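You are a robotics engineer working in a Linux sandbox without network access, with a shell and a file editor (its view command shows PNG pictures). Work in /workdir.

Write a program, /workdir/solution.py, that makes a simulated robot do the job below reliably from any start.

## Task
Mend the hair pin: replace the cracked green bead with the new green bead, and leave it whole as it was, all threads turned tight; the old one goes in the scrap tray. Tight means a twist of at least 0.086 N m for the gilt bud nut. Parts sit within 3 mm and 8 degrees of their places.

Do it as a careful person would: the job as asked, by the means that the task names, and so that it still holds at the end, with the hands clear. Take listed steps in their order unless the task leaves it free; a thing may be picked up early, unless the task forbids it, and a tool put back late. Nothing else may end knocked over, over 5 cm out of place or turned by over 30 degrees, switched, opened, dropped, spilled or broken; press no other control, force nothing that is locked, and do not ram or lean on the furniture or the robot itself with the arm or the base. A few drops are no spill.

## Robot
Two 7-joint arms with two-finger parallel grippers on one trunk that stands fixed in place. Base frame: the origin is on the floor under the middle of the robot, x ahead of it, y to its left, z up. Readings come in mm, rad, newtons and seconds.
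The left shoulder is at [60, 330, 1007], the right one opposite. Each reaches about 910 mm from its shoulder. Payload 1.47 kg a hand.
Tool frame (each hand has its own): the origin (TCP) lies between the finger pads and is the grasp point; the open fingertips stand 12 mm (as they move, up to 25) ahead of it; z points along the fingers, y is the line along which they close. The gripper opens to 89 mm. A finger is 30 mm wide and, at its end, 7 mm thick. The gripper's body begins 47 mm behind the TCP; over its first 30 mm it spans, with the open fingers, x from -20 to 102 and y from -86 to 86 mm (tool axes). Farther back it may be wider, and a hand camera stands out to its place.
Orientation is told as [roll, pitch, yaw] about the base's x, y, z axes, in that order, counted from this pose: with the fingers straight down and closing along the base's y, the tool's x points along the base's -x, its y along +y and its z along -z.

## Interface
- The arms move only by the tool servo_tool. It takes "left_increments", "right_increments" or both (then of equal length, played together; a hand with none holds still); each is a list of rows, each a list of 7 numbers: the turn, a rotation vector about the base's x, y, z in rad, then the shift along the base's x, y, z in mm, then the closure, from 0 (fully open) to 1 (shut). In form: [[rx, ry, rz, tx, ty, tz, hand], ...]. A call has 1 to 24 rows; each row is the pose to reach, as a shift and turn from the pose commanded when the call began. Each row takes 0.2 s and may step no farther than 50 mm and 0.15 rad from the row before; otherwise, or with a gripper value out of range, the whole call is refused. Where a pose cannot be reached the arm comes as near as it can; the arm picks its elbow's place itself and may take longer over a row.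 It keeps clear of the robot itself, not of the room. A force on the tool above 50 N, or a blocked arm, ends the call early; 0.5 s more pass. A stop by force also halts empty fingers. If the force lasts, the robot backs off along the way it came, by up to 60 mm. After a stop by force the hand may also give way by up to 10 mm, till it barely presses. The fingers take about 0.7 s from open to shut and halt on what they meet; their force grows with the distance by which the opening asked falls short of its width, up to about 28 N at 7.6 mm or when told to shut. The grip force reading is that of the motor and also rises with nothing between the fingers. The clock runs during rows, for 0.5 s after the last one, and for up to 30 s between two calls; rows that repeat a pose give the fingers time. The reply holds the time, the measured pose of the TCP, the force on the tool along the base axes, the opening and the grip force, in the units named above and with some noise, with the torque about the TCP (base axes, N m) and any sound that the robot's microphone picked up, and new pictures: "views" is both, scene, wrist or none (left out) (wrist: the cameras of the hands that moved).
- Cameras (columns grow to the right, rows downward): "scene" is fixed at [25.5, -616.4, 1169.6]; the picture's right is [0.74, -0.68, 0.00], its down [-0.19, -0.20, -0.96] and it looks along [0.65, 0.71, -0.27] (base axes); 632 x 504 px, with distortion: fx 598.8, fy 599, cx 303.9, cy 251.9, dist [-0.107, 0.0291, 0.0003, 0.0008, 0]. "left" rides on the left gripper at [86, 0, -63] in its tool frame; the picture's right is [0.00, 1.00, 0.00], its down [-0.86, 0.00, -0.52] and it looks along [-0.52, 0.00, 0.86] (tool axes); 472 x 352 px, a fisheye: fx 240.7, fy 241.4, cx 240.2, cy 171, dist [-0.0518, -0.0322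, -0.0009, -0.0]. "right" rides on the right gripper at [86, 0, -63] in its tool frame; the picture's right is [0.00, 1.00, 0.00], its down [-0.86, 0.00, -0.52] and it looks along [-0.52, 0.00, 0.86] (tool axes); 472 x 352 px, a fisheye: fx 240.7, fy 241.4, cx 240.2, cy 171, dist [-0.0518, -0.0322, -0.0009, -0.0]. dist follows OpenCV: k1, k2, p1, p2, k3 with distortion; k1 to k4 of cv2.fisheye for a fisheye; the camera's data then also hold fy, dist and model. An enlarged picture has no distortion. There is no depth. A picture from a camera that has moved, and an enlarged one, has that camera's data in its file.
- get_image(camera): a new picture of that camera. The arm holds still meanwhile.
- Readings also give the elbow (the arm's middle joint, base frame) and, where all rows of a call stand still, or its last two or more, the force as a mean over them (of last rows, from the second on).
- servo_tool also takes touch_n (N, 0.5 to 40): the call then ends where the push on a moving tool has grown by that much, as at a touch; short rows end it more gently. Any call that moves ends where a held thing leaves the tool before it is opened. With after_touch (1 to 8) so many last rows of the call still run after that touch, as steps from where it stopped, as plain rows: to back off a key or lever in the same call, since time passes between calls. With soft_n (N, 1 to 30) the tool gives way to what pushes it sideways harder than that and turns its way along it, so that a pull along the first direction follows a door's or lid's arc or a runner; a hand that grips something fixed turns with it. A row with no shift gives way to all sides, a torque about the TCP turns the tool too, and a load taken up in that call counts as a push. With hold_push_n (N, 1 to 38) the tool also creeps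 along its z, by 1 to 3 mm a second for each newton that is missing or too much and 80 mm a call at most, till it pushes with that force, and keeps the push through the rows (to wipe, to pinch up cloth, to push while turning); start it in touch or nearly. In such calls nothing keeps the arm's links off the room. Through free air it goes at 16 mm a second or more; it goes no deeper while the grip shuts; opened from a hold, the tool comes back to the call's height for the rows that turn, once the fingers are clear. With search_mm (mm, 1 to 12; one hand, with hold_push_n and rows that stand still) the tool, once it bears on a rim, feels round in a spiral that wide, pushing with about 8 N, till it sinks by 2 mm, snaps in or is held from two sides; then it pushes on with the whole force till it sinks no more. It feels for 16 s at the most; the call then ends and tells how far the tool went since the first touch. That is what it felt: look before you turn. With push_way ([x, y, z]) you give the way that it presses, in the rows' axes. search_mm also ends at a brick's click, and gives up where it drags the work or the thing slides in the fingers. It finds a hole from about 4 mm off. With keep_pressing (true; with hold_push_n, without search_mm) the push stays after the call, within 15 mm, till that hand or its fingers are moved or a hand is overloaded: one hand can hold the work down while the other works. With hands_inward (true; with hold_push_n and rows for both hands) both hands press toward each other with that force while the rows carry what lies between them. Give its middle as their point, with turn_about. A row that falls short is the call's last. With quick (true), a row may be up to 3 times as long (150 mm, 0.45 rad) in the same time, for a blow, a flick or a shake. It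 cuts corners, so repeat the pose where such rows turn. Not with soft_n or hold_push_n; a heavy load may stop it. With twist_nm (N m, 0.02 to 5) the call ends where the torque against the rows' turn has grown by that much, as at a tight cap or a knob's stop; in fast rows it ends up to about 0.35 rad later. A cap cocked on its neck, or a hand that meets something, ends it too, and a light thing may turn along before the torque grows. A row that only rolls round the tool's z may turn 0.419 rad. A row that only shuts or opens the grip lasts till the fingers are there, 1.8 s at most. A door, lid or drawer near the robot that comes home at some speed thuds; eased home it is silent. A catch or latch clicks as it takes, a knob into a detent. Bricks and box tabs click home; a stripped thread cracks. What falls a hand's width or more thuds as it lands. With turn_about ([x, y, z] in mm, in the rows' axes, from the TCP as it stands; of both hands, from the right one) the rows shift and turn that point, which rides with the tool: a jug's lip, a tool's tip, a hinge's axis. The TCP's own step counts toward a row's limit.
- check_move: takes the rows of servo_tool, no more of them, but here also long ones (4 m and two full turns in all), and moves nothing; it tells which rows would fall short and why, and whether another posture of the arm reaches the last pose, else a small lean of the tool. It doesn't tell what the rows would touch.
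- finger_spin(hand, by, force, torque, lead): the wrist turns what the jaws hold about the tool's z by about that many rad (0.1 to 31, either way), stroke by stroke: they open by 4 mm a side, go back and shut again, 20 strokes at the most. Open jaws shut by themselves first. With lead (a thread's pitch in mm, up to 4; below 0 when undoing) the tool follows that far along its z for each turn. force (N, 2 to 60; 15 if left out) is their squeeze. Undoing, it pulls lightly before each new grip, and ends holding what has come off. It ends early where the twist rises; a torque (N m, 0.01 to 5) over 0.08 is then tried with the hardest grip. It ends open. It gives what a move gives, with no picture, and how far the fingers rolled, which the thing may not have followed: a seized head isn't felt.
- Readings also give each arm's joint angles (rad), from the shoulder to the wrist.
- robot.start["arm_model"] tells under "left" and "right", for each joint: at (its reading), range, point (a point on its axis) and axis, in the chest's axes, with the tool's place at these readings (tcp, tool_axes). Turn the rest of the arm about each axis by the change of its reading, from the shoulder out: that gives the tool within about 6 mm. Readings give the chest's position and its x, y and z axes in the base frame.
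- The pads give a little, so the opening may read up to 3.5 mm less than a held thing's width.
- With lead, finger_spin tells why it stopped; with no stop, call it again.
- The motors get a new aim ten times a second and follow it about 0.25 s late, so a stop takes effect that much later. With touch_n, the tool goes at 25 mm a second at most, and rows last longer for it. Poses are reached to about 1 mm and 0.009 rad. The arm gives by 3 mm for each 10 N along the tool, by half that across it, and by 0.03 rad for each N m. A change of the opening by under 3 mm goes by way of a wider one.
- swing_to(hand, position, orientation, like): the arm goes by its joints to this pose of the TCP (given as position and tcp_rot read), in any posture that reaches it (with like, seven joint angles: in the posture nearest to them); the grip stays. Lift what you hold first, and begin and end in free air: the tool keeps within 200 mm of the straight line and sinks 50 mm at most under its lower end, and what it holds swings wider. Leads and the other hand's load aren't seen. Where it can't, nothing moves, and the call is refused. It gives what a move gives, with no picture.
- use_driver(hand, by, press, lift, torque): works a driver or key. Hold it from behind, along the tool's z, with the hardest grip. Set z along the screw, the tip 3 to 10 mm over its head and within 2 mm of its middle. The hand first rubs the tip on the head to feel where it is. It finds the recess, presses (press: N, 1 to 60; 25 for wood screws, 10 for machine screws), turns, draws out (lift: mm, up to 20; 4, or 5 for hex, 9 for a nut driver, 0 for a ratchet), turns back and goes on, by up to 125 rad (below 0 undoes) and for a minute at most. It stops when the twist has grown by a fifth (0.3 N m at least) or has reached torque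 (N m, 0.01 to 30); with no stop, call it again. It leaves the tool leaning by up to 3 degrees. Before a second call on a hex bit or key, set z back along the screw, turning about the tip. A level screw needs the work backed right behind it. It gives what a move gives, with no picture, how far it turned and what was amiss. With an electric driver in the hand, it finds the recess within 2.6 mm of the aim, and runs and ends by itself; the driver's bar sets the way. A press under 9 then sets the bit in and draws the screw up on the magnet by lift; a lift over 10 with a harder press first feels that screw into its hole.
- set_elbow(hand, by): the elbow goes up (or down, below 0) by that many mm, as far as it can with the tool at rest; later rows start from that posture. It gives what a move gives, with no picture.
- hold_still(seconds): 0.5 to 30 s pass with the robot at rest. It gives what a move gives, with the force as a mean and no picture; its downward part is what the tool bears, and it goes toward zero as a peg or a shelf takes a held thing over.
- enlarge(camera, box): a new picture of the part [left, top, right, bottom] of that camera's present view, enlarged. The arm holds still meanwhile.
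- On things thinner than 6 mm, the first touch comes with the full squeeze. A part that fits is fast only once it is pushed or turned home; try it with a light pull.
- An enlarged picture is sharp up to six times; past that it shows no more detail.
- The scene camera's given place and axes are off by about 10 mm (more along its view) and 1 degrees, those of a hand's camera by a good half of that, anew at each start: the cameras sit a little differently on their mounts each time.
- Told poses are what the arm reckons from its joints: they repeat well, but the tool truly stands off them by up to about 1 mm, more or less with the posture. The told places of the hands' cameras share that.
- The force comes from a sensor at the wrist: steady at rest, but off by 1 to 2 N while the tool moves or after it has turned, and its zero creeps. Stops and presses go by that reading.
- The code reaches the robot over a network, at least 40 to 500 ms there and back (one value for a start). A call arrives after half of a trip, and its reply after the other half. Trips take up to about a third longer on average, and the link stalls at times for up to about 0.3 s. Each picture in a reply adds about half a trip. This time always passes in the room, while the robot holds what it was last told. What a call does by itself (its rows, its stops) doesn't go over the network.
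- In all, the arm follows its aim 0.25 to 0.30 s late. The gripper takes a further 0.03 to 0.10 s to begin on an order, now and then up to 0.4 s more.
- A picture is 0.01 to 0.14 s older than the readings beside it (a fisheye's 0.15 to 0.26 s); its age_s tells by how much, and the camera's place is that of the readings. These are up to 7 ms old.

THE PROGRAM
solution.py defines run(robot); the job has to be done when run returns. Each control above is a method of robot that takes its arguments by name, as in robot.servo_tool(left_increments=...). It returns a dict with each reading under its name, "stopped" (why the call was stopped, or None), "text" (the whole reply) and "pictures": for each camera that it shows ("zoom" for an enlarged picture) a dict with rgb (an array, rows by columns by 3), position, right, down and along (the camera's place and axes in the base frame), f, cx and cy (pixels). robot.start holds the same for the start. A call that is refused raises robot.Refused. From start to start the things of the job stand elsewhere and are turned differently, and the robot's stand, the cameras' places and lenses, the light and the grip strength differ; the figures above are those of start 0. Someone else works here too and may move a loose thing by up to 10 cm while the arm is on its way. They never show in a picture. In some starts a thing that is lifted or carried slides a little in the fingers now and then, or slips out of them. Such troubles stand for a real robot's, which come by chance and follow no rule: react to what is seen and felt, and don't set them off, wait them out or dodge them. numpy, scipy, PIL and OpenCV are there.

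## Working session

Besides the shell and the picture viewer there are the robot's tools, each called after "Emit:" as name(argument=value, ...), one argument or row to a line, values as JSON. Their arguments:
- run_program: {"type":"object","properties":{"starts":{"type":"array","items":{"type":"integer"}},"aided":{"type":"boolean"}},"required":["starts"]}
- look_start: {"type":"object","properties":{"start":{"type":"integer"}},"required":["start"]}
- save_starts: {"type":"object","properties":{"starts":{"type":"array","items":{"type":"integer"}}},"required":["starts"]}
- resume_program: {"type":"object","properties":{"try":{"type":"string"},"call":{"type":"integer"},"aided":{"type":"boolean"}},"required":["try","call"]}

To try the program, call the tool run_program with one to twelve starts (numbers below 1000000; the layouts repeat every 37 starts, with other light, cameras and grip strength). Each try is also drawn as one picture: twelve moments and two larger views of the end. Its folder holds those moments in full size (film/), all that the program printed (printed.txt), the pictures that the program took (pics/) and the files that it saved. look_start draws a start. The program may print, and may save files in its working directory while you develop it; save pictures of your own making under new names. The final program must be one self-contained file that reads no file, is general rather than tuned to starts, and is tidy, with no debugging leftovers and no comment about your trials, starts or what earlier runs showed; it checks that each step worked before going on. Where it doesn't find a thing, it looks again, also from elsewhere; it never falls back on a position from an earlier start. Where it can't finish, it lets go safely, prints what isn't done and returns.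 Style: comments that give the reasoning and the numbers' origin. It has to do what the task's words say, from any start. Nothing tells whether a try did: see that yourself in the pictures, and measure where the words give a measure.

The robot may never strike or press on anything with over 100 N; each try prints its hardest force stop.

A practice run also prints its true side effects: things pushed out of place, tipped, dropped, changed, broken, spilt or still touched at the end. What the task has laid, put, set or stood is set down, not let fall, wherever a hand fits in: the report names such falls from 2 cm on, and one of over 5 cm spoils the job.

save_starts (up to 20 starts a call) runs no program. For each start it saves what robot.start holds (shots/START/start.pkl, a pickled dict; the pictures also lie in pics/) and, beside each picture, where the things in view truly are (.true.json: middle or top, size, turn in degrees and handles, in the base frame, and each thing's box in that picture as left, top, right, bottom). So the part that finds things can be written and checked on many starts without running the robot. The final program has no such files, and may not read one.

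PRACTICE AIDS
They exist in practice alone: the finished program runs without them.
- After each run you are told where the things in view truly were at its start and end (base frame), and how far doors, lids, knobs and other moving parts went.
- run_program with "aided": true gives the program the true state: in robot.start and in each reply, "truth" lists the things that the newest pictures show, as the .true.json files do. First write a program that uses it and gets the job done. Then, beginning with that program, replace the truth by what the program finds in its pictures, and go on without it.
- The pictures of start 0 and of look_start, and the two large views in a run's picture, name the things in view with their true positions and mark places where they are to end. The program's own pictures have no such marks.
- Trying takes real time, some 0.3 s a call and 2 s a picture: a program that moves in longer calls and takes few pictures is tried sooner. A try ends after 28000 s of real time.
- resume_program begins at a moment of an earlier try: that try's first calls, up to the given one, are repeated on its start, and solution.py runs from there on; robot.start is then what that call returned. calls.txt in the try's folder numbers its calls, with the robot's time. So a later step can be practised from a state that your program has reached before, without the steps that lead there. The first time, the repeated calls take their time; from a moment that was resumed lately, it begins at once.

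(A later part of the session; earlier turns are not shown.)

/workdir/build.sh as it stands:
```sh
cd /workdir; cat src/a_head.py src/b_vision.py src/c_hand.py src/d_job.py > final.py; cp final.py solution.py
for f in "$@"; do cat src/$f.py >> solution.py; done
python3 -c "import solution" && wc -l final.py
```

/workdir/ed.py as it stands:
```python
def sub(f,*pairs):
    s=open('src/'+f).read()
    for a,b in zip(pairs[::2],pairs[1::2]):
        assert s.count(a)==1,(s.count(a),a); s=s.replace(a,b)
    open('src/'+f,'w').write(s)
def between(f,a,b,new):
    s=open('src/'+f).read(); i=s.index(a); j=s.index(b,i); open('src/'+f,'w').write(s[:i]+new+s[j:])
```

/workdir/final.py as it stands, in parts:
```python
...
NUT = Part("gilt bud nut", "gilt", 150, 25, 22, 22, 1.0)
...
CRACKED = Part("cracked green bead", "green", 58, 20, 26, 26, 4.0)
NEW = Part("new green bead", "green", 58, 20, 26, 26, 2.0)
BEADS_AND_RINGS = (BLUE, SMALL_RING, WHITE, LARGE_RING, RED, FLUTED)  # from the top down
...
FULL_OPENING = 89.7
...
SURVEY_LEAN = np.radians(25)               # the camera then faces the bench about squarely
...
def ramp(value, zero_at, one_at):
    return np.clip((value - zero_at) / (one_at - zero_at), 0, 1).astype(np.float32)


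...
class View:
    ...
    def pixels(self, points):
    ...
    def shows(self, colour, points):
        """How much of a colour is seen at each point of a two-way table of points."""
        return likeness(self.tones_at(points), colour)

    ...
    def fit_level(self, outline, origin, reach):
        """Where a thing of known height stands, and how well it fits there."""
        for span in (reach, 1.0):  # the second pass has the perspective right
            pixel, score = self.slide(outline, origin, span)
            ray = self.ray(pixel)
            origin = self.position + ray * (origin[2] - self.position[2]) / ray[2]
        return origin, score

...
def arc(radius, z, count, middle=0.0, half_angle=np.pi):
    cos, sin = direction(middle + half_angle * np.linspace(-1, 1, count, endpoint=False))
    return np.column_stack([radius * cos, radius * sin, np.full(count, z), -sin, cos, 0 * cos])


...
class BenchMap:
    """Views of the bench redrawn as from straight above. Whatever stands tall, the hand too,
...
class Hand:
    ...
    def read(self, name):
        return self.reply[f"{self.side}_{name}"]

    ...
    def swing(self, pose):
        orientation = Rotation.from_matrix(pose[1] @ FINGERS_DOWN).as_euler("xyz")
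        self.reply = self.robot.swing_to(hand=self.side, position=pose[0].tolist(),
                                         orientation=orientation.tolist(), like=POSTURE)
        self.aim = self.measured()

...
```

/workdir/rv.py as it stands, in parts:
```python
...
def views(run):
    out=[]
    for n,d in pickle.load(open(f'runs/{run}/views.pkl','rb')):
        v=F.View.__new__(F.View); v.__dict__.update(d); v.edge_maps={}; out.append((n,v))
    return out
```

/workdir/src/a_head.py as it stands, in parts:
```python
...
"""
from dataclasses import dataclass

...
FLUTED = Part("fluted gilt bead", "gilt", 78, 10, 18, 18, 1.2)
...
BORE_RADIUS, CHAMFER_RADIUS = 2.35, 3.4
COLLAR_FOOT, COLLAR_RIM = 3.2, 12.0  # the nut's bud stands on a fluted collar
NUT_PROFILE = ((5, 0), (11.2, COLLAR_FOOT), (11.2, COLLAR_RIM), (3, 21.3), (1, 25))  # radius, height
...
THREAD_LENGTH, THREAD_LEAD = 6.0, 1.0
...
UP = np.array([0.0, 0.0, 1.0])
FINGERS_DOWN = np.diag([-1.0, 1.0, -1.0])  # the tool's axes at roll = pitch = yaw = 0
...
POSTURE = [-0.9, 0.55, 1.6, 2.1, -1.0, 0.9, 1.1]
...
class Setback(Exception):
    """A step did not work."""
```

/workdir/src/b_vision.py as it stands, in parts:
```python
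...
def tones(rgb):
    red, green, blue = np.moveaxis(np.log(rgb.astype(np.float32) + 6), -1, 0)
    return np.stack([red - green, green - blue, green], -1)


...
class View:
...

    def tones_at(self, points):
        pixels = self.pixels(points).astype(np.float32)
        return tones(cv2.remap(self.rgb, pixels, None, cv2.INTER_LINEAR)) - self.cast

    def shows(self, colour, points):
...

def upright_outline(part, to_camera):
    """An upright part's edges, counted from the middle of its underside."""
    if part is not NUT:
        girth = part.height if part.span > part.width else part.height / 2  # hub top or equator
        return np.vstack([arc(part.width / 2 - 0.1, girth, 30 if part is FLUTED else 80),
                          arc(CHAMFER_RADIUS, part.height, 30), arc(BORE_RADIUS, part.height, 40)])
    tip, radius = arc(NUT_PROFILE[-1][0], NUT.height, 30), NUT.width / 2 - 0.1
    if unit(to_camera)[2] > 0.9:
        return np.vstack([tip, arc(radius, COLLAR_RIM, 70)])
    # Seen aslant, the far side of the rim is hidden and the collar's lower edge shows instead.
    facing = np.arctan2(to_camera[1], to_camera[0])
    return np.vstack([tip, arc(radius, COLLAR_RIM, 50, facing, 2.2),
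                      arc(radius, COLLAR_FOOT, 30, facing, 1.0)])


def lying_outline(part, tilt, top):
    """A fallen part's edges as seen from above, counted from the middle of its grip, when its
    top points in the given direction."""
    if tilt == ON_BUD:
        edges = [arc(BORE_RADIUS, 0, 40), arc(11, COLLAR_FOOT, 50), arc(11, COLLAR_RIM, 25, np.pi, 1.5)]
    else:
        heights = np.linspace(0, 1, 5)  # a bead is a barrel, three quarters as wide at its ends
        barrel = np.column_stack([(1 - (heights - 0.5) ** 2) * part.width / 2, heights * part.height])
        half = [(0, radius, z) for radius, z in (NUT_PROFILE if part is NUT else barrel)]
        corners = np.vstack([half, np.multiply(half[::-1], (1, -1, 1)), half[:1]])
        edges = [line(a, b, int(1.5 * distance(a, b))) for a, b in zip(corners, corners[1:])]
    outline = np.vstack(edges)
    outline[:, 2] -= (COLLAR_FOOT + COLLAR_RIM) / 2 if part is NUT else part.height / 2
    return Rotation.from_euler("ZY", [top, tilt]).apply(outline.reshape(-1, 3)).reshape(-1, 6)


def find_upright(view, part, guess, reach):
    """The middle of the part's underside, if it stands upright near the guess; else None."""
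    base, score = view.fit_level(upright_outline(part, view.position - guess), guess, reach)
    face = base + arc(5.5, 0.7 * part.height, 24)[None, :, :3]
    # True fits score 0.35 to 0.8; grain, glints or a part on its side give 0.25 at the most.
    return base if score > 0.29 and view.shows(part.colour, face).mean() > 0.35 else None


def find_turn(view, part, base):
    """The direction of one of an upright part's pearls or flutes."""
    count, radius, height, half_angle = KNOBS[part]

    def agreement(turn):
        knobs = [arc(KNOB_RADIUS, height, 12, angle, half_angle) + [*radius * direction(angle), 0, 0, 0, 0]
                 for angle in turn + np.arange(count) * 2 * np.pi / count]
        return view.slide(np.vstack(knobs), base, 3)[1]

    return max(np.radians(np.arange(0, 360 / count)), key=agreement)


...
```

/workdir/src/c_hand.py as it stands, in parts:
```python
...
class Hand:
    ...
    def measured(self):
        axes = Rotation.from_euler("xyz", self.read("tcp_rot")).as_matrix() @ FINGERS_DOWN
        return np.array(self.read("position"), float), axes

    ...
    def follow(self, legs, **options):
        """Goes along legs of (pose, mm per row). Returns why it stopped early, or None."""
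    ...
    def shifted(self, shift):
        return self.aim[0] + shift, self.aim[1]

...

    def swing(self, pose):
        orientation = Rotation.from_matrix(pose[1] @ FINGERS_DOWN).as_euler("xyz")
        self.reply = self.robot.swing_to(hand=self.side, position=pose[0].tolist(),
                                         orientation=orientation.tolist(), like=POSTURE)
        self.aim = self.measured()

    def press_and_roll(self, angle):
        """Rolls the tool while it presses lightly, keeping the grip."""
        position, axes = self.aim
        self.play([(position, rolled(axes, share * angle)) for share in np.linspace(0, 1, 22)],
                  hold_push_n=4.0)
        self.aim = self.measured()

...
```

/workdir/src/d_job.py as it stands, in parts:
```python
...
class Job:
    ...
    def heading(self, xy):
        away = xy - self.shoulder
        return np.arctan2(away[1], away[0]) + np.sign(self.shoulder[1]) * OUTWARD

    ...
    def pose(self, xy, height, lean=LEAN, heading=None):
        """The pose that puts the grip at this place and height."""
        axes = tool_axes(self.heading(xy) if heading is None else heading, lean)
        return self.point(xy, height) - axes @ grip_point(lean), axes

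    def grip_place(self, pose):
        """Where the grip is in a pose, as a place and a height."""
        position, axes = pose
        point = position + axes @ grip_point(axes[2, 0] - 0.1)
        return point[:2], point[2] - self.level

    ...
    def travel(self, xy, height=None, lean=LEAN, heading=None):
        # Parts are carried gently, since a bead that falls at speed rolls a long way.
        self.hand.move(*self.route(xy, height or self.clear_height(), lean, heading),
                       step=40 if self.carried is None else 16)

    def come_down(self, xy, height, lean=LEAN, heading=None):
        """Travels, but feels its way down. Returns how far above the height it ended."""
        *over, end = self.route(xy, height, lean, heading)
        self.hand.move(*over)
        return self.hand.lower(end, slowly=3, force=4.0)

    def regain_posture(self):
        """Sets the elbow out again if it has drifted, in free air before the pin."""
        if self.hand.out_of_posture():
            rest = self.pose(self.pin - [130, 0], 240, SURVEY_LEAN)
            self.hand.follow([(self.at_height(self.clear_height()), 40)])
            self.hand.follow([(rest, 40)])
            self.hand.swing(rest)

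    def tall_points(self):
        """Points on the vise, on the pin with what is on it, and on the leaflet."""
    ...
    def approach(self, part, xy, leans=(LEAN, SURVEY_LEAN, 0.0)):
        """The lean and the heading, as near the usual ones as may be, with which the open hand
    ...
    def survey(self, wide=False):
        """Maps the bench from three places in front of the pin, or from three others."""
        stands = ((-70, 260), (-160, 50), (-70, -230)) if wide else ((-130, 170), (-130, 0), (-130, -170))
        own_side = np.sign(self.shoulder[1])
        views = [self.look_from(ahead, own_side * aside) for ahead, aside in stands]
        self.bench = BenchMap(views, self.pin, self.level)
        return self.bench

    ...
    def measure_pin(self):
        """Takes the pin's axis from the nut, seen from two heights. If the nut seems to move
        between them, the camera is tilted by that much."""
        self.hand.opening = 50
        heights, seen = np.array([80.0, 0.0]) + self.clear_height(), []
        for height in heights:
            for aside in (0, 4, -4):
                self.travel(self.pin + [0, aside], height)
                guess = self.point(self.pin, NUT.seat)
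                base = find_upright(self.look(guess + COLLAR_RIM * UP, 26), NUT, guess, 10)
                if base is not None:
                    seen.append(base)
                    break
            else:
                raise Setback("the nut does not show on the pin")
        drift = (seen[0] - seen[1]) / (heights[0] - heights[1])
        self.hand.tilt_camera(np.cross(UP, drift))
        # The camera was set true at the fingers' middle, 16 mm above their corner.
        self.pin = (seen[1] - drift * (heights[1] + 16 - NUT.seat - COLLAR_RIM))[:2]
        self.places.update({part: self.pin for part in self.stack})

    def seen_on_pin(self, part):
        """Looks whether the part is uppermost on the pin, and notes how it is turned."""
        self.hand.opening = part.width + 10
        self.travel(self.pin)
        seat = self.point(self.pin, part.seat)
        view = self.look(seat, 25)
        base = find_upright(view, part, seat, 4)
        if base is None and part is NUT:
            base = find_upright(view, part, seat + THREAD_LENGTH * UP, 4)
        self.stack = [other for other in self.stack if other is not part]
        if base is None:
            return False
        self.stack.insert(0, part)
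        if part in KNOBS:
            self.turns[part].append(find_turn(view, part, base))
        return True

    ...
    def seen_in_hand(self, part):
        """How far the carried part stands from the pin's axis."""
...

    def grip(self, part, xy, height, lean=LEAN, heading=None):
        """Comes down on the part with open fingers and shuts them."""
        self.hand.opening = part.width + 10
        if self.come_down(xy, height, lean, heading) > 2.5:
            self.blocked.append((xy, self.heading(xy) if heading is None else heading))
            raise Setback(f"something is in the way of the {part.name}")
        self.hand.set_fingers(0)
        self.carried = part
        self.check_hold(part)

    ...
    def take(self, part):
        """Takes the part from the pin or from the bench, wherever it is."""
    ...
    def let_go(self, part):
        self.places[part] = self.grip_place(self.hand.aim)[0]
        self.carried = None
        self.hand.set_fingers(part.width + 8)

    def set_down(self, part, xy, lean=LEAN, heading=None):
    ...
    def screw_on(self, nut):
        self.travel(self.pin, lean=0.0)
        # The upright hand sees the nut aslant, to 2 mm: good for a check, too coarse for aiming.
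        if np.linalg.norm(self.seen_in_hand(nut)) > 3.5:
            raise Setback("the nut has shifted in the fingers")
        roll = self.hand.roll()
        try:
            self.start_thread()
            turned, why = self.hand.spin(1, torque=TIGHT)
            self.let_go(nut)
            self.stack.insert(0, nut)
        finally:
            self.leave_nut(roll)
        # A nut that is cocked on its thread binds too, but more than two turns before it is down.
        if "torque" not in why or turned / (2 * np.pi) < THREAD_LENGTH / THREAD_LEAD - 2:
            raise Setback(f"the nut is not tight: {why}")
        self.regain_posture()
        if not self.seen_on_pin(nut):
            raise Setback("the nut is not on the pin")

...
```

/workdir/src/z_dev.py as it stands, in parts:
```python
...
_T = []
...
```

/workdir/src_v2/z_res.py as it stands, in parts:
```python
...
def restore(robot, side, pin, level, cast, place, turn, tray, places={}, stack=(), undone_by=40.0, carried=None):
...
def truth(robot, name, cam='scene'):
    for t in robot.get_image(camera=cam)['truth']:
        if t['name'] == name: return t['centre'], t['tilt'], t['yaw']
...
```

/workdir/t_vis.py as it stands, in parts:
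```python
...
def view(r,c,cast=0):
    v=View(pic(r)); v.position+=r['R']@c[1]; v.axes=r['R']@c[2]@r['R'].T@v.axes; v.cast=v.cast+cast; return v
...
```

View /workdir/pics/a.png

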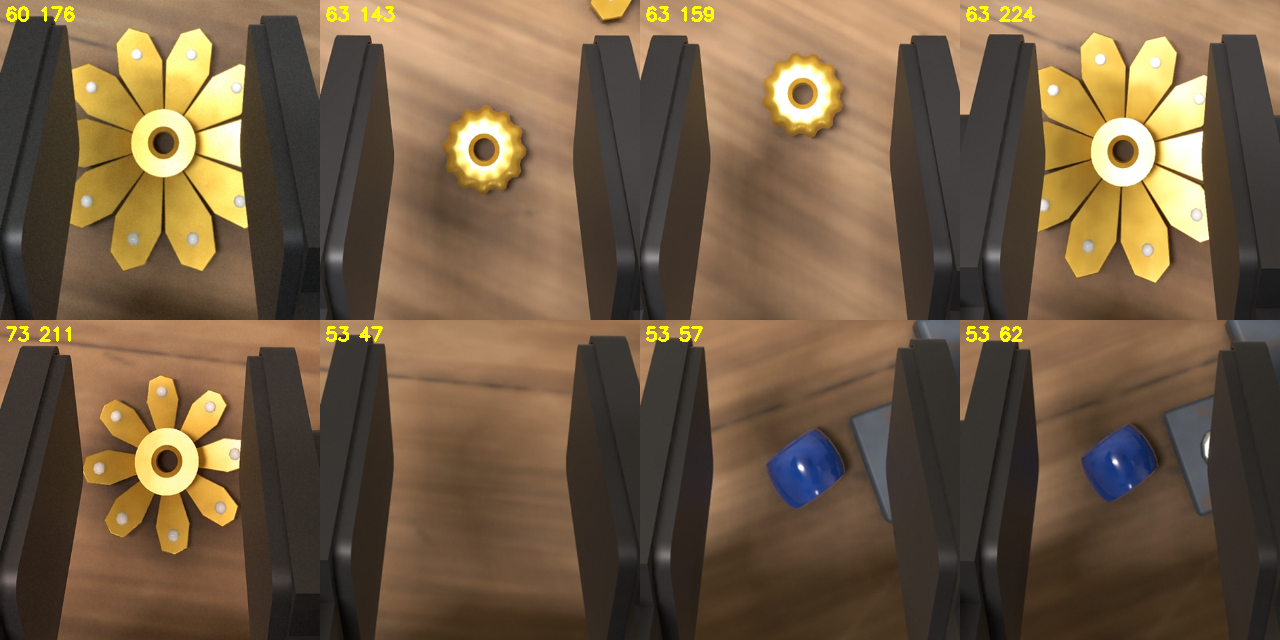

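```bash
cd /workdir; grep -v "fit_level\|approach" runs/031_start70/trace.txt | cut -c1-200 | tail -32; echo; grep "swing\|bring(" runs/031_start73/trace.txt | cut -c1-200 | tail -7; echo; grep -h -B1 "swing" runs/031_*/trace.txt | grep roll_to | cut -c1-100
```

```text
239 738s set_fingers(0) -> None ([667.4, 138.3, 748.6] F [0.2, -0.1, -0.4] 15.60 )
239 738s take(blue bead) -> None 
241 743s seen_in_hand(blue bead) -> [-0.51, -0.27] 
243 748s lower(([665.94, 20.27, 899.7] <a>)) -> -0.70 ([666.0, 20.1, 899.0] F [-0.3, -0.4, 0.0] 15.60 )
244 750s lower(([665.95, 20.24, 885.2] <a>)) -> 13.50 ([665.8, 20.0, 898.7] F [0.2, 0.1, 0.1] 15.60 stopped in row 4 (left hand): the force on the tool changed )
245 752s lower(([665.8, 20.0, 885.16] <a>)) -> 1.44 ([665.7, 20.2, 886.6] F [-0.2, 0.2, 1.8] 15.60 )
246 754s set_fingers(24) -> None ([665.4, 19.7, 884.8] F [0.0, 0.2, 0.0] 24.00 )
249 757s seen_on_pin(blue bead) -> True 
249 757s bring(blue bead .) -> None (-0.03 0.52 0.61 1.83 -1.66 0.51 1.72)
252 769s lower(([619.84, 201.76, 787.49] <a>)) -> 0.21 ([619.8, 201.9, 787.7] F [-0.4, 0.4, 0.6] 36.10 )
253 769s locate(gilt bud nut) -> ([630.48, 203.54] None) 
256 784s lower(([630.48, 203.54, 746.11] <a>)) -> -0.01 ([630.2, 203.1, 746.1] F [0.2, 0.3, -0.2] 31.90 )
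257 786s set_fingers(0) -> None ([630.4, 203.3, 746.2] F [-0.2, 0.1, 0.0] 0.00 )
258 787s set_fingers(30) -> None ([630.4, 203.3, 746.2] F [0.0, 0.2, -0.1] 29.90 )
258 787s take(gilt bud nut) RAISED the gilt bud nut is not in the fingers
261 800s lower(([620.62, 201.77, 787.49] <a>)) -> 0.21 ([620.7, 201.7, 787.7] F [0.2, 0.7, 0.4] 36.10 )
262 800s find_lying(gilt bud nut [630.38, 203.4, 719.61]) -> None 
271 823s lower(([679.7, 220.95, 787.49] <a>)) -> 0.31 ([680.0, 221.3, 787.8] F [0.4, -0.3, 0.2] 36.10 )
272 823s locate(gilt bud nut) -> ([689.12, 222.84] None) 
275 838s lower(([689.12, 222.84, 746.11] <a>)) -> -0.51 ([689.2, 222.8, 745.6] F [0.3, -0.2, 0.2] 31.90 )
276 839s set_fingers(0) -> None ([689.2, 222.7, 745.7] F [-0.5, 0.2, -0.1] 21.60 )
276 839s take(gilt bud nut) -> None 
279 846s seen_in_hand(gilt bud nut) -> [-0.68, -0.02] 
280 851s lower(([675.43, 19.07, 896.11] <a>)) -> 3.79 ([675.3, 19.1, 899.9] F [0.2, -0.1, 0.5] 21.60 stopped in row 15 (left hand): the force on the tool changed)
281 856s press_and_roll(-1.20) -> None ([675.3, 20.1, 896.2] F [-3.3, 2.5, 4.0] 21.60 )
282 861s press_and_roll(3.00) -> None ([674.4, 18.2, 895.8] F [-2.0, 0.5, 3.7] 21.60 )
283 864s is_held_down() -> True ([674.5, 18.2, 895.9] F [-3.9, -0.6, -2.7] 21.60 stopped in row 7 (left hand): the force on the tool changed )
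286 1008s spin(1) -> (35.29 the twist at the wrist rose to the torque asked for) ([675.4, 20.1, 892.9] F [0.1, 0.7, -0.5] 32.80 the twist at the wrist rose to the torque asked for)
287 1009s set_fingers(30) -> None ([675.4, 20.1, 892.8] F [0.1, 0.9, -0.3] 29.70 )
289 1016s roll_to(0.52) -> None (0.47 0.89 -0.01 0.87 -0.00 1.38 0.41)
292 1020s swing(([548.13, 18.54, 989.06] <a>)) RAISED it found no way there; nothing moved
292 1020s bring(gilt bud nut .) RAISED it found no way there; nothing moved

173 539s bring(red bead .) -> None (-0.11 0.54 0.71 1.84 -1.69 0.56 1.71)
191 576s bring(large petal ring .) -> None (-0.10 0.54 0.70 1.84 -1.70 0.56 1.72)
207 611s bring(white bead .) -> None (-0.11 0.55 0.71 1.84 -1.70 0.56 1.72)
234 669s swing(([547.81, 19.44, 989.09] <a>)) -> None (-0.67 0.50 1.47 1.96 -0.94 0.92 1.02)
284 769s swing(([547.81, 19.44, 989.09] <a>)) -> None (-0.67 0.50 1.47 1.95 -0.94 0.92 1.02)
338 886s swing(([547.81, 19.44, 989.09] <a>)) RAISED it found no way there; nothing moved
338 886s bring(small petal ring .) RAISED it found no way there; nothing moved

269 876s roll_to(0.73) -> None (0.42 0.78 -0.04 1.05 0.03 1.32 0.68)
262 894s roll_to(0.70) -> None (0.24 0.60 -0.01 1.34 0.00 1.19 0.66)
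256 848s roll_to(0.59) -> None (0.46 0.90 0.00 0.84 0.02 1.40 0.48)
283 868s roll_to(0.59) -> None (0.36 0.74 0.05 1.12 -0.03 1.28 0.54)
259 906s roll_to(0.70) -> None (0.33 0.68 -0.01 1.22 0.02 1.25 0.54)
289 1016s roll_to(0.52) -> None (0.47 0.89 -0.01 0.87 -0.00 1.38 0.41)
281 922s roll_to(0.55) -> None (0.43 0.88 0.04 0.88 -0.05 1.39 0.51)
263 914s roll_to(0.64) -> None (0.39 0.76 0.01 1.09 0.01 1.28 0.50)
```

```bash
cd /workdir; cat > t13.py <<'E'
import numpy as np, final as F, rv, cv2, glob, re, sys
P={p.name:p for p in (*F.BEADS_AND_RINGS,F.NUT,F.NEW,F.CRACKED)}
R=[]
for run in sorted(sum((glob.glob('runs/%s*'%a) for a in sys.argv[1:]),[])):
    V=dict(rv.views(run[5:])); L=open(run+'/trace.txt').read().split('\n'); seen=set()
    for i,l in enumerate(L):
        m=re.match(r'(\d+) \S+ fit_level.*-> \((\[.*?\]) ([-\d.]+)',l)
        if not m or m[1] in seen: continue
        seen.add(m[1])
        nm=next((re.search(r'\((.*?(bead|ring|nut))',x)[1] for x in L[i:] if 'fit_level' not in x and re.search(r'\((.*?(bead|ring|nut))',x)),None)
        if nm not in P or float(m[3])<0.22: continue
        part=P[nm]; base=np.array(eval(m[2])); v=V[int(m[1])]
        face=base+F.arc(5.5,0.7*part.height,24)[None,:,:3]
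        rgb=cv2.remap(v.rgb,v.pixels(face).astype(np.float32),None,1)[0]
        c=v.shows(part.colour,face)[0]; g=F.ramp(rgb.max(1).astype(float),215,245)
        R.append((round(c.mean(),2),round(np.maximum(c,g).mean(),2),float(m[3]),run[5:],m[1],nm,np.median(rgb,0),v.cast.round(2)))
R.sort(key=lambda r:r[0]); S=set()
for r in R:
    if (r[3],r[5]) in S: continue
    S.add((r[3],r[5]))
    if len(S)<26: print(*r)
print(); R.sort(key=lambda r:r[2])
for r in R[:16]: print(*r)
E
python3 t13.py 009 022 031
```

```text
0.0 1.0 0.65 031_start63 159 fluted gilt bead [255.  255.  248.5] [-0.01 -0.02  0.4 ]
0.0 1.0 0.84 031_start63 224 large petal ring [255.  255.  241.5] [-0.01 -0.02  0.4 ]
0.03 1.0 0.85 031_start73 325 small petal ring [254.5 255.  182.5] [0.07 0.04 0.26]
0.1 1.0 0.83 031_start60 209 large petal ring [254.5 254.  180. ] [-0.03 -0.02  0.35]
0.45 0.88 0.82 022_start49 201 small petal ring [230.  234.  147.5] [-0.05 -0.03  0.2 ]
0.51 0.51 0.68 022_start49 185 white bead [116.5 119.  114.5] [-0.05 -0.03  0.2 ]
0.54 0.77 0.83 022_start74 214 large petal ring [232.  226.5 137. ] [-0.02 -0.03  0.14]
0.59 0.59 0.55 009_start41 177 white bead [131.5 128.5 128.5] [-0.01 -0.04  0.13]
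0.59 0.59 0.56 022_start51 208 white bead [120. 116. 110.] [0.01 0.   0.03]
0.6 0.6 0.58 009_start47 184 white bead [130.5 124.  115.5] [0.02 0.03 0.07]
0.6 0.6 0.55 031_start70 208 white bead [114.5 105.5  95. ] [ 0.06  0.05 -0.08]
0.61 0.61 0.57 009_start40 175 white bead [119.5 124.5 123.5] [-0.06 -0.05  0.03]
0.61 0.61 0.55 009_start46 175 white bead [106. 110. 110.] [-0.06 -0.04 -0.05]
0.61 0.97 0.84 022_start57 246 small petal ring [243.  224.5 125. ] [0.02 0.01 0.02]
0.61 0.61 0.62 031_start71 223 white bead [133.5 135.5 134.5] [-0.04 -0.03  0.14]
0.61 0.61 0.63 031_start73 200 white bead [168.5 152.5 140.5] [0.07 0.04 0.26]
0.62 0.62 0.54 009_start42 175 white bead [124.  122.  113.5] [-0.    0.01 -0.  ]
0.62 0.62 0.59 022_start57 235 white bead [133.  126.5 120. ] [0.02 0.01 0.02]
0.62 0.62 0.62 022_start74 235 white bead [135. 136. 135.] [-0.02 -0.03  0.14]
0.63 0.63 0.56 009_start44 183 white bead [139.  135.  126.5] [0.   0.03 0.12]
0.63 0.63 0.58 031_start56 198 white bead [120.5 114.  107.5] [ 0.03  0.01 -0.07]
0.64 0.64 0.57 009_start48 173 white bead [114.  103.5  90. ] [ 0.07  0.09 -0.18]
0.64 0.64 0.58 031_start65 201 white bead [121.  124.5 122.5] [-0.05 -0.03 -0.01]
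0.64 0.72 0.62 031_start73 160 red bead [175.  58.  49.] [0.07 0.04 0.26]
0.66 0.73 0.58 009_start44 148 red bead [141.   42.5  35. ] [0.   0.03 0.12]

0.88 0.88 0.23 031_start53 62 blue bead [ 45.   59.5 107. ] [0.03 0.02 0.21]
0.88 0.88 0.23 031_start53 72 blue bead [ 45.  62. 111.] [0.03 0.02 0.21]
0.99 0.99 0.23 009_start46 263 gilt bud nut [116.   95.5  34.5] [-0.06 -0.04 -0.05]
0.99 0.99 0.23 031_start53 77 blue bead [ 42.5  62.  121. ] [0.03 0.02 0.21]
1.0 1.0 0.23 009_start46 233 gilt bud nut [104.5  85.5  30. ] [-0.06 -0.04 -0.05]
0.96 0.99 0.24 009_start46 244 gilt bud nut [105.5  85.   29. ] [-0.06 -0.04 -0.05]
0.98 0.98 0.24 009_start46 280 gilt bud nut [115.   93.5  34. ] [-0.06 -0.04 -0.05]
1.0 1.0 0.24 031_start53 67 blue bead [ 46.   66.5 124. ] [0.03 0.02 0.21]
1.0 1.0 0.25 031_start53 57 blue bead [ 45.   65.5 125. ] [0.03 0.02 0.21]
1.0 1.0 0.31 031_start54 253 gilt bud nut [46.  36.5 12. ] [-0.05 -0.07  0.04]
0.94 0.94 0.33 009_start42 217 gilt bud nut [43.  34.  10.5] [-0.    0.01 -0.  ]
0.84 1.0 0.34 009_start47 87 fluted gilt bead [183.  144.   55.5] [0.02 0.03 0.07]
0.84 0.98 0.35 031_start64 182 fluted gilt bead [162.5 137.5  57.5] [-0.05 -0.06 -0.03]
0.89 0.95 0.35 022_start74 92 fluted gilt bead [151.5 121.   47. ] [-0.02 -0.03  0.14]
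0.98 0.98 0.35 009_start37 87 fluted gilt bead [145.5 114.5  46.5] [ 0.   -0.03 -0.14]
0.81 0.89 0.36 031_start64 173 fluted gilt bead [155.  129.5  55. ] [-0.05 -0.06 -0.03]
```

```bash
cd /workdir; cat > src/x9.py <<'E'
def _run(robot):
    j = restore(robot, 'left', [675.43, 19.07], 719.61, [0.06, 0.05, -0.08], [86, 0, -63], [0, 0, 0], [690, -180], stack=(NUT, *BEADS_AND_RINGS, NEW)); h = j.hand
    print(h.read('joint angles'), h.read('position'))
    for d in (0, 0, 10, 20, 30, 40):
        try:
            h.swing(j.pose(j.pin - [130, -d], 240, SURVEY_LEAN)); print(d, 'ok', h.read('joint angles')); break
        except robot.Refused as e: print(d, e)
E
sh build.sh z_dev z_res x9
cat > t14.py <<'E'
import numpy as np, final as F, rv, cv2, glob, re, sys, collections
D=collections.defaultdict(list); FL=[]
for run in sorted(sum((glob.glob('runs/%s*'%a) for a in sys.argv[1:]),[])):
    L=open(run+'/trace.txt').read().split('\n')
    for i,l in enumerate(L):
        m=re.match(r'(\d+) \S+ (seen_on_pin|seen_in_hand|locate)\((.*?)\) -> (True|\[|.*None)',l)
        f=re.match(r'(\d+) \S+ fit_level.*-> \((\[.*?\]) ([-\d.]+)',L[i-1])
        if m and f: D[m[2],m[3]].append(float(f[3]))
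for k in sorted(D): print(k,len(D[k]),np.sort(D[k])[:3],np.median(D[k]))
E
python3 t14.py 009 022 031
```

```text
1196 final.py
('locate', 'blue bead') 20 [0.59 0.59 0.59] 0.63
('locate', 'fluted gilt bead') 25 [0.48 0.5  0.52] 0.64
('locate', 'gilt bud nut') 25 [0.23 0.23 0.24] 0.63
('locate', 'large petal ring') 22 [0.49 0.5  0.5 ] 0.545
('locate', 'new green bead') 24 [0.54 0.54 0.56] 0.6
('locate', 'red bead') 23 [0.51 0.54 0.54] 0.6
('locate', 'small petal ring') 20 [0.51 0.54 0.54] 0.675
('locate', 'white bead') 21 [0.68 0.68 0.72] 0.74
('seen_in_hand', 'blue bead') 22 [0.65 0.66 0.67] 0.68
('seen_in_hand', 'fluted gilt bead') 26 [0.48 0.5  0.5 ] 0.53
('seen_in_hand', 'gilt bud nut') 20 [0.31 0.33 0.37] 0.4
('seen_in_hand', 'large petal ring') 24 [0.44 0.45 0.46] 0.49
('seen_in_hand', 'new green bead') 26 [0.5  0.52 0.52] 0.55
('seen_in_hand', 'red bead') 27 [0.57 0.59 0.59] 0.62
('seen_in_hand', 'small petal ring') 22 [0.49 0.49 0.49] 0.54
('seen_in_hand', 'white bead') 22 [0.51 0.51 0.54] 0.57
('seen_on_pin', 'blue bead') 46 [0.61 0.63 0.65] 0.7
('seen_on_pin', 'cracked green bead') 24 [0.36 0.36 0.37] 0.4
('seen_on_pin', 'fluted gilt bead') 53 [0.34 0.35 0.35] 0.4
('seen_on_pin', 'gilt bud nut') 44 [0.41 0.42 0.44] 0.52
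('seen_on_pin', 'large petal ring') 46 [0.46 0.47 0.47] 0.51
('seen_on_pin', 'new green bead') 23 [0.39 0.4  0.4 ] 0.43
('seen_on_pin', 'red bead') 47 [0.46 0.47 0.47] 0.53
('seen_on_pin', 'small petal ring') 45 [0.38 0.41 0.43] 0.52
('seen_on_pin', 'white bead') 46 [0.54 0.55 0.56] 0.66
```

Emit:
resume_program(
  try="031_start70",
  call=291,
)

```text
start 70: the program ran to its end; ended at 1024 s after 2 calls; force stops 0; side effects: none; picture: runs/032_start70/film.png
truly, at the start (base frame, mm): gilt foot cup middle [675.0, 20.0, 773.0], turned -90.0 degrees; new green bead middle [617.0, 15.0, 730.0], turned -139.0 degrees; fluted gilt bead middle [675.0, 20.0, 803.0], turned -90.0 degrees; red bead middle [675.0, 20.0, 816.0], turned -90.0 degrees; large petal ring middle [675.0, 20.0, 829.0], turned -90.0 degrees; white bead middle [675.0, 20.0, 841.0], turned -90.0 degrees; small petal ring middle [675.0, 20.0, 852.0], turned -90.0 degrees; blue bead middle [675.0, 20.0, 864.0], turned -90.0 degrees; gilt bud nut middle [675.0, 20.0, 882.0], turned -90.0 degrees; cracked green bead middle [675.0, 20.0, 788.0], turned -90.0 degrees; pin scrap top [690.0, -180.0, 724.0], turned -90.0 degrees
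truly, at the end (base frame, mm): gilt foot cup middle [675.0, 20.0, 773.0], turned -90.0 degrees; new green bead middle [675.0, 20.0, 788.0], turned -147.0 degrees; fluted gilt bead middle [675.0, 19.0, 803.0], turned -90.0 degrees; red bead middle [675.0, 20.0, 816.0], turned -90.0 degrees; large petal ring middle [675.0, 20.0, 829.0], turned -89.0 degrees; white bead middle [675.0, 20.0, 841.0], turned -89.0 degrees; small petal ring middle [675.0, 19.0, 852.0], turned -89.0 degrees; blue bead middle [675.0, 20.0, 864.0], turned -90.0 degrees; gilt bud nut middle [675.0, 20.0, 882.0], turned -156.0 degrees; cracked green bead middle [692.0, -181.0, 734.0], turned -102.0 degrees; pin scrap top [690.0, -180.0, 724.0], turned -90.0 degrees; hair pin leaflet middle [846.0, 20.0, 853.0], turned -90.0 degrees; scrap tray middle [690.0, -180.0, 730.0], turned -90.0 degrees; vice screw bar middle [350.0, -625.0, 866.0], turned to 0.0 degrees (shut 0.0, open 200.0)
truly, parts that move: vice screw bar turns from 0 (shut) to 200 (open) degrees: 0 at the start, 0 to 0 on the way, 0 at the end
[0.637, 0.094, -0.026, 2.009, -0.283, 0.658, 0.618] [547.9, 18.6, 989.2]
0 ok [-0.656, 0.501, 1.464, 1.948, -0.939, 0.925, 1.019]
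```

```bash
cd /workdir; python3 - <<'E'
from ed import *
between('b_vision.py','def upright_outline(','def lying_outline(',
'''def upright_outline(part):
    """An upright part's edges as seen from above, counted from the middle of its underside."""
    radius = part.width / 2 - 0.1
    if part is NUT:
        return np.vstack([arc(radius, COLLAR_RIM, 70), arc(*NUT_PROFILE[-1], 30)])
    girth = part.height if part.span > part.width else part.height / 2  # hub top or equator
    return np.vstack([arc(radius, girth, 30 if part is FLUTED else 80),
                      arc(CHAMFER_RADIUS, part.height, 30), arc(BORE_RADIUS, part.height, 40)])


''')
between('b_vision.py','def find_upright(','def find_turn(',
'''def find_upright(view, part, guess, reach, least=0.36):
    """The middle of the part's underside, if it stands upright near the guess; else None.
    True fits score 0.45 to 0.85; grain, glints or a part on its side give 0.25 at the most."""
    base, score = view.fit_level(upright_outline(part), guess, reach)
    face = base + arc(5.5, 0.7 * part.height, 24)[None, :, :3]
    colour = view.shows(part.colour, face)
    if part.colour == "gilt":  # polished metal may mirror the lamp so brightly that it looks white
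        colour = np.maximum(colour, ramp(view.colours_at(face).max(-1), 200.0, 235.0))
    return base if score > least and colour.mean() > 0.3 else None


''')
sub('b_vision.py','''    def tones_at(self, points):
        pixels = self.pixels(points).astype(np.float32)
        return tones(cv2.remap(self.rgb, pixels, None, cv2.INTER_LINEAR)) - self.cast
''','''    def colours_at(self, points):
        return cv2.remap(self.rgb, self.pixels(points).astype(np.float32), None, cv2.INTER_LINEAR)

    def tones_at(self, points):
        return tones(self.colours_at(points)) - self.cast
''')
between('c_hand.py','    def swing(self','    def press_and_roll',
'''    def swing(self, pose):
        """Goes to the pose, or a little above it, by the joints and into the working posture."""
        orientation = Rotation.from_matrix(pose[1] @ FINGERS_DOWN).as_euler("xyz")
        for rise in range(0, 50, 10):  # a way is not always found at the first asking
            with suppress(self.robot.Refused):
                self.reply = self.robot.swing_to(hand=self.side, position=(pose[0] + rise * UP).tolist(),
                                                 orientation=orientation.tolist(), like=POSTURE)
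                self.aim = self.measured()
                return
        raise Setback("the arm finds no way into its working posture")

''')
sub('a_head.py','from dataclasses import','from contextlib import suppress\nfrom dataclasses import')
sub('d_job.py','''        # The upright hand sees the nut aslant, to 2 mm: good for a check, too coarse for aiming.
        if np.linalg.norm(self.seen_in_hand(nut)) > 3.5:
            raise Setback("the nut has shifted in the fingers")
''','',
'''        base = find_upright(view, part, seat, 4)
        if base is None and part is NUT:
            base = find_upright(view, part, seat + THREAD_LENGTH * UP, 4)
''','''        # The pin hides the bore, so the fit is weaker; but neighbours never share a colour.
        base = find_upright(view, part, seat, 4, least=0.22)
        if base is None and part is NUT:
            base = find_upright(view, part, seat + THREAD_LENGTH * UP, 4, least=0.22)
''','NUT, guess, 10)','NUT, guess, 10, least=0.3)',
'''        if self.come_down(xy, height, lean, heading) > 2.5:
            self.blocked.append((xy, self.heading(xy) if heading is None else heading))
''','''        short = self.come_down(xy, height, lean, heading)
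        if short > 2.5:
            self.blocked.append((xy, self.heading(xy) if heading is None else heading))
            if height + short < part.height - 2:
                self.brush_aside(part)
''','''    def grip(self, part, xy''','''    def brush_aside(self, part):
        """One open finger has landed on something low, such as the vise's foot, with the part
        beside it: that finger pushes the part away from the vise."""
        across = self.hand.aim[1][:, 1]
        push = 22 * across * np.sign(across[:2] @ (self.places[part] - self.pin))
        self.hand.follow([(self.hand.shifted(UP), 2), (self.hand.shifted(UP + push), 2)], touch_n=4.0)
        self.places[part] = self.grip_place(self.hand.aim)[0]

    def grip(self, part, xy''')
E
sh build.sh z_dev; cat t6.py
```

```text
1211 final.py
import numpy as np, final as F, rv, time
V=dict(rv.views('009_start46'))
j=F.Job(None); j.pin=np.array([675.,20.]); j.level=720.; j.shoulder=np.array([60.,330]); j.tray=np.array([690,-178.])
j.bench=F.BenchMap([V[n] for n in V if n<=11],j.pin,j.level)
for part,stack in ((F.NEW,[]),(F.BLUE,[*F.BEADS_AND_RINGS[1:],F.NEW])):
    j.stack=stack; t=time.time(); T=j.tall_points(); j.tall_points=lambda:T
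    print(len(T))
    for x in range(745,560,-20):
        print(x,''.join('P' if abs(x-675)<40 and abs(y-20)<60 else (lambda w:'#' if not w else {50:'.',25:'o',0:'0'}[round(np.degrees(w[0]))])(j.approach(part,np.array([x,y],float))) for y in range(500,-380,-20)))
    print(time.time()-t); del j.tall_points
```

```bash
cd /workdir; cat > t6.py <<'E'
import numpy as np, final as F, rv, time
V=dict(rv.views('009_start46'))
j=F.Job(None); j.pin=np.array([675.,20.]); j.level=720.; j.shoulder=np.array([60.,330]); j.tray=np.array([690,-178.])
j.bench=F.BenchMap([V[n] for n in V if n<=11],j.pin,j.level)
out={}
for part,stack,leans in ((F.RED,[F.FLUTED,F.NEW],(50,25,0)),(F.BLUE,[*F.BEADS_AND_RINGS[1:],F.NEW],(50,25,0)),(F.BLUE,[*F.BEADS_AND_RINGS[1:],F.NEW],(50,25,0,66))):
    j.stack=stack; T=j.tall_points(); j.tall_points=lambda:T
    for x in range(755,610,-10):
        out[x]=out.get(x,'')+'  '+''.join('P' if (abs(x-675)<30 and abs(y-20)<40) or (abs(x-675)<18 and abs(y-20)<62) else (lambda w:'#' if not w else {50:'.',25:'o',0:'0',66:'6'}[round(np.degrees(w[0]))])(j.approach(part,np.array([x,y],float),np.radians(leans))) for y in range(150,-120,-10))
    del j.tall_points
for x in out: print(x,out[x])
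E
python3 t6.py
```

```text
755   ###########################  ###########################  ###########################
745   ..#######################..  ...#######################.  ..666##################666.
735   .......##############......  .....################......  ...666666##########66666666
725   ......############.#.......  .....o###############......  .....666666#######666......
715   .......oo#########.........  .....oo############.#......  .....66666########6.6......
705   ........###########........  ......o############........  ......666##########........
695   ........##PPPPPPP##........  .......###PPPPPPP##........  .....6666#PPPPPPP##........
685   .....0.PPPPPPPPPPPPP.......  .......PPPPPPPPPPPPP.......  .....66PPPPPPPPPPPPP.......
675   .......PPPPPPPPPPPPP.......  .......PPPPPPPPPPPPP.......  .....66PPPPPPPPPPPPP.......
665   .......PPPPPPPPPPPPP.......  .......PPPPPPPPPPPPP.......  .....66PPPPPPPPPPPPP6......
655   ........##PPPPPPP#.........  ........##PPPPPPP##........  ......6666PPPPPPP#6........
645   .........#######...........  .........########..........  ........666#####666........
635   ............###............  ..........######...........  ..........666#66...........
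625   ...........................  ...........................  ...........................
615   ...........................  ...........................  ...........................
```

```bash
cd /workdir; for s in 64 71; do grep -v "fit_level\|approach\|set_fing" runs/031_start$s/trace.txt | grep -B4 -A7 "left the tool" | cut -c1-140; echo; done
cat > src/x7.py <<'E'
def _run(robot):
    j = restore(robot, *S46, stack=(*BEADS_AND_RINGS, NEW), carried=NUT, places={CRACKED: [691, -177]}); h = j.hand
    j.set_down(NUT, np.array([540., -130.]), 0.0)
    j.survey(); j.overview = j.bench
    for k, part in enumerate((*BEADS_AND_RINGS, NEW)):
        for height in (() if part.span > part.width else (171, 171, 100) * 2):
            try:
                j.regain_posture(); j.take(part)
                j.travel(np.array([650., 150.]), height)
                cl = 1 - (part.width + 12) / FULL_OPENING
                rows = [[0, 0, 0, 0, 16 * (i + 1) * (height > 150), -16 * (i + 1) * (height < 150) * (i < 3) - 48 * (height < 150) * (i >= 3), 1.0 if i < 2 * (height > 150) else cl] for i in range(7)]
                h.reply = robot.servo_tool(left_increments=rows); h.aim = h.measured(); h.opening = part.width + 12; j.carried = None
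                j.travel(np.array([560., 200.]), 215, SURVEY_LEAN)
                t = truth(robot, part.name, 'left'); _T.append('DROP %s %d %s' % (part.name, height, t))
                if t is None or t[0][2] < 700: break
                j.places[part] = np.array(t[0][:2])
            except Setback as e:
                print(e)
                if j.carried: j.let_go(part)
        else:
            try:
                j.take(part); j.set_down(part, np.array([535. + 55 * (k % 2), 30. - 55 * (k // 2)]))
            except Setback as e:
                print(e)
                if j.carried: j.let_go(part)
E
sh build.sh z_dev z_res x7
```

```text
92 334s seen_on_pin(fluted gilt bead) -> True 
96 342s lower(([665.11, -80.44, 827.03] <a>)) -> -0.13 ([665.4, -80.1, 826.9] F [-0.1, 0.2, -0.1] 28.40 )
98 346s take(fluted gilt bead) -> None 
98 346s free_spot(fluted gilt bead 0.87) -> [613.0, -320.42] 
100 !! stopped in row 2 (right hand): the held thing left the tool; the commanded pose is now the measured one
103 356s lower(([604.11, -316.89, 787.83] <a>)) -> -0.23 ([604.2, -316.9, 787.6] F [0.2, -0.1, 0.0] 32.00 )
104 356s find_lying(fluted gilt bead [613.35, -320.44, 719.95]) -> None 
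113 374s lower(([569.68, -305.1, 787.83] <a>)) -> 0.57 ([569.5, -304.7, 788.4] F [-0.1, 0.4, 0.1] 32.00 )
114 374s locate(fluted gilt bead) -> ([579.26, -309.5] None) 
116 378s lower(([569.95, -306.15, 749.03] <a>)) -> -0.03 ([570.0, -306.4, 749.0] F [0.1, -0.2, 0.3] 28.00 )
117 379s take(fluted gilt bead) -> None 
117 379s free_spot(fluted gilt bead 0.87) -> [677.0, 175.58] 

140 471s locate(fluted gilt bead) -> ([612.65, 176.67] None) 
142 476s lower(([603.39, 173.2, 747.51] <a>)) -> -0.01 ([603.3, 173.4, 747.5] F [0.0, 0.3, 0.2] 27.20 )
143 477s take(fluted gilt bead) -> None 
144 !! heard: thud
144 !! stopped in row 15 (right hand): the held thing left the tool; the commanded pose is now the measured one
148 492s lower(([613.89, 141.69, 786.31] <a>)) -> -0.01 ([613.5, 142.2, 786.3] F [0.1, -0.1, -0.1] 32.00 )
149 492s find_lying(fluted gilt bead [622.6, 146.37, 718.43]) -> None 
158 511s lower(([605.25, 158.89, 786.31] <a>)) -> -0.01 ([605.5, 159.2, 786.3] F [-0.1, 0.2, 0.0] 32.00 )
159 511s locate(fluted gilt bead) -> ([612.26, 161.57] None) 
161 516s lower(([602.94, 158.24, 747.51] <a>)) -> -0.31 ([602.2, 157.8, 747.2] F [0.1, 0.0, 0.1] 28.10 )
162 517s take(fluted gilt bead) -> None 
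165 524s seen_in_hand(fluted gilt bead) -> [1.2, 0.18] 

1211 final.py
```

Emit:
resume_program(
  try="009_start46",
  call=217,
  aided=true,
)

```text
start 46: the program ran to its end; ended at 1086 s after 251 calls; force stops 0; side effects: pin melon on the floor; pin blue on the floor; picture: runs/033_start46/film.png
truly, at the start (base frame, mm): gilt foot cup middle [675.0, 20.0, 773.0], turned -90.0 degrees; new green bead middle [673.0, 319.0, 730.0], turned -165.0 degrees; fluted gilt bead middle [675.0, 20.0, 803.0], turned -90.0 degrees; red bead middle [675.0, 20.0, 816.0], turned -90.0 degrees; large petal ring middle [675.0, 20.0, 829.0], turned -90.0 degrees; white bead middle [675.0, 20.0, 841.0], turned -90.0 degrees; small petal ring middle [675.0, 20.0, 852.0], turned -90.0 degrees; blue bead middle [675.0, 20.0, 864.0], turned -90.0 degrees; gilt bud nut middle [675.0, 20.0, 882.0], turned -90.0 degrees; cracked green bead middle [675.0, 20.0, 788.0], turned -90.0 degrees; pin scrap top [690.0, -180.0, 724.0], turned -90.0 degrees
truly, at the end (base frame, mm): gilt foot cup middle [675.0, 20.0, 773.0], turned -89.0 degrees; new green bead middle [737.0, 42.0, 730.0], turned 57.0 degrees; red bead middle [535.0, -79.0, 728.0], turned 109.0 degrees; large petal ring middle [591.0, -25.0, 725.0], turned -97.0 degrees; white bead middle [562.0, 70.0, 729.0], turned 16.0 degrees; small petal ring middle [591.0, 30.0, 725.0], turned -92.0 degrees; gilt bud nut middle [540.0, -130.0, 732.0], turned -101.0 degrees; cracked green bead middle [691.0, -177.0, 734.0], turned -98.0 degrees; pin scrap top [690.0, -180.0, 724.0], turned -90.0 degrees; hair pin leaflet middle [847.0, 25.0, 853.0], turned -91.0 degrees; scrap tray middle [690.0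, -180.0, 730.0], turned -90.0 degrees; iron wire spool middle [815.0, 310.0, 738.0], turned -90.0 degrees; pumice tin middle [895.0, 310.0, 740.0], turned -90.0 degrees; steel wire spool middle [815.0, -275.0, 738.0], turned -90.0 degrees; brass wire spool middle [895.0, -265.0, 738.0], turned -90.0 degrees; copper wire spool middle [810.0, 395.0, 738.0], turned -90.0 degrees
truly, parts that move: vice screw bar turns from 0 (shut) to 200 (open) degrees: 0 at the start, 0 to 0 on the way, 0 at the end
stopped in row 22 (left hand): the held thing left the tool; the commanded pose is now the measured one
the hand has no room to take the new green bead
the hand has no room to take the new green bead
the hand has no room to take the new green bead
the hand has no room to take the new green bead
the hand has no room to take the new green bead
```

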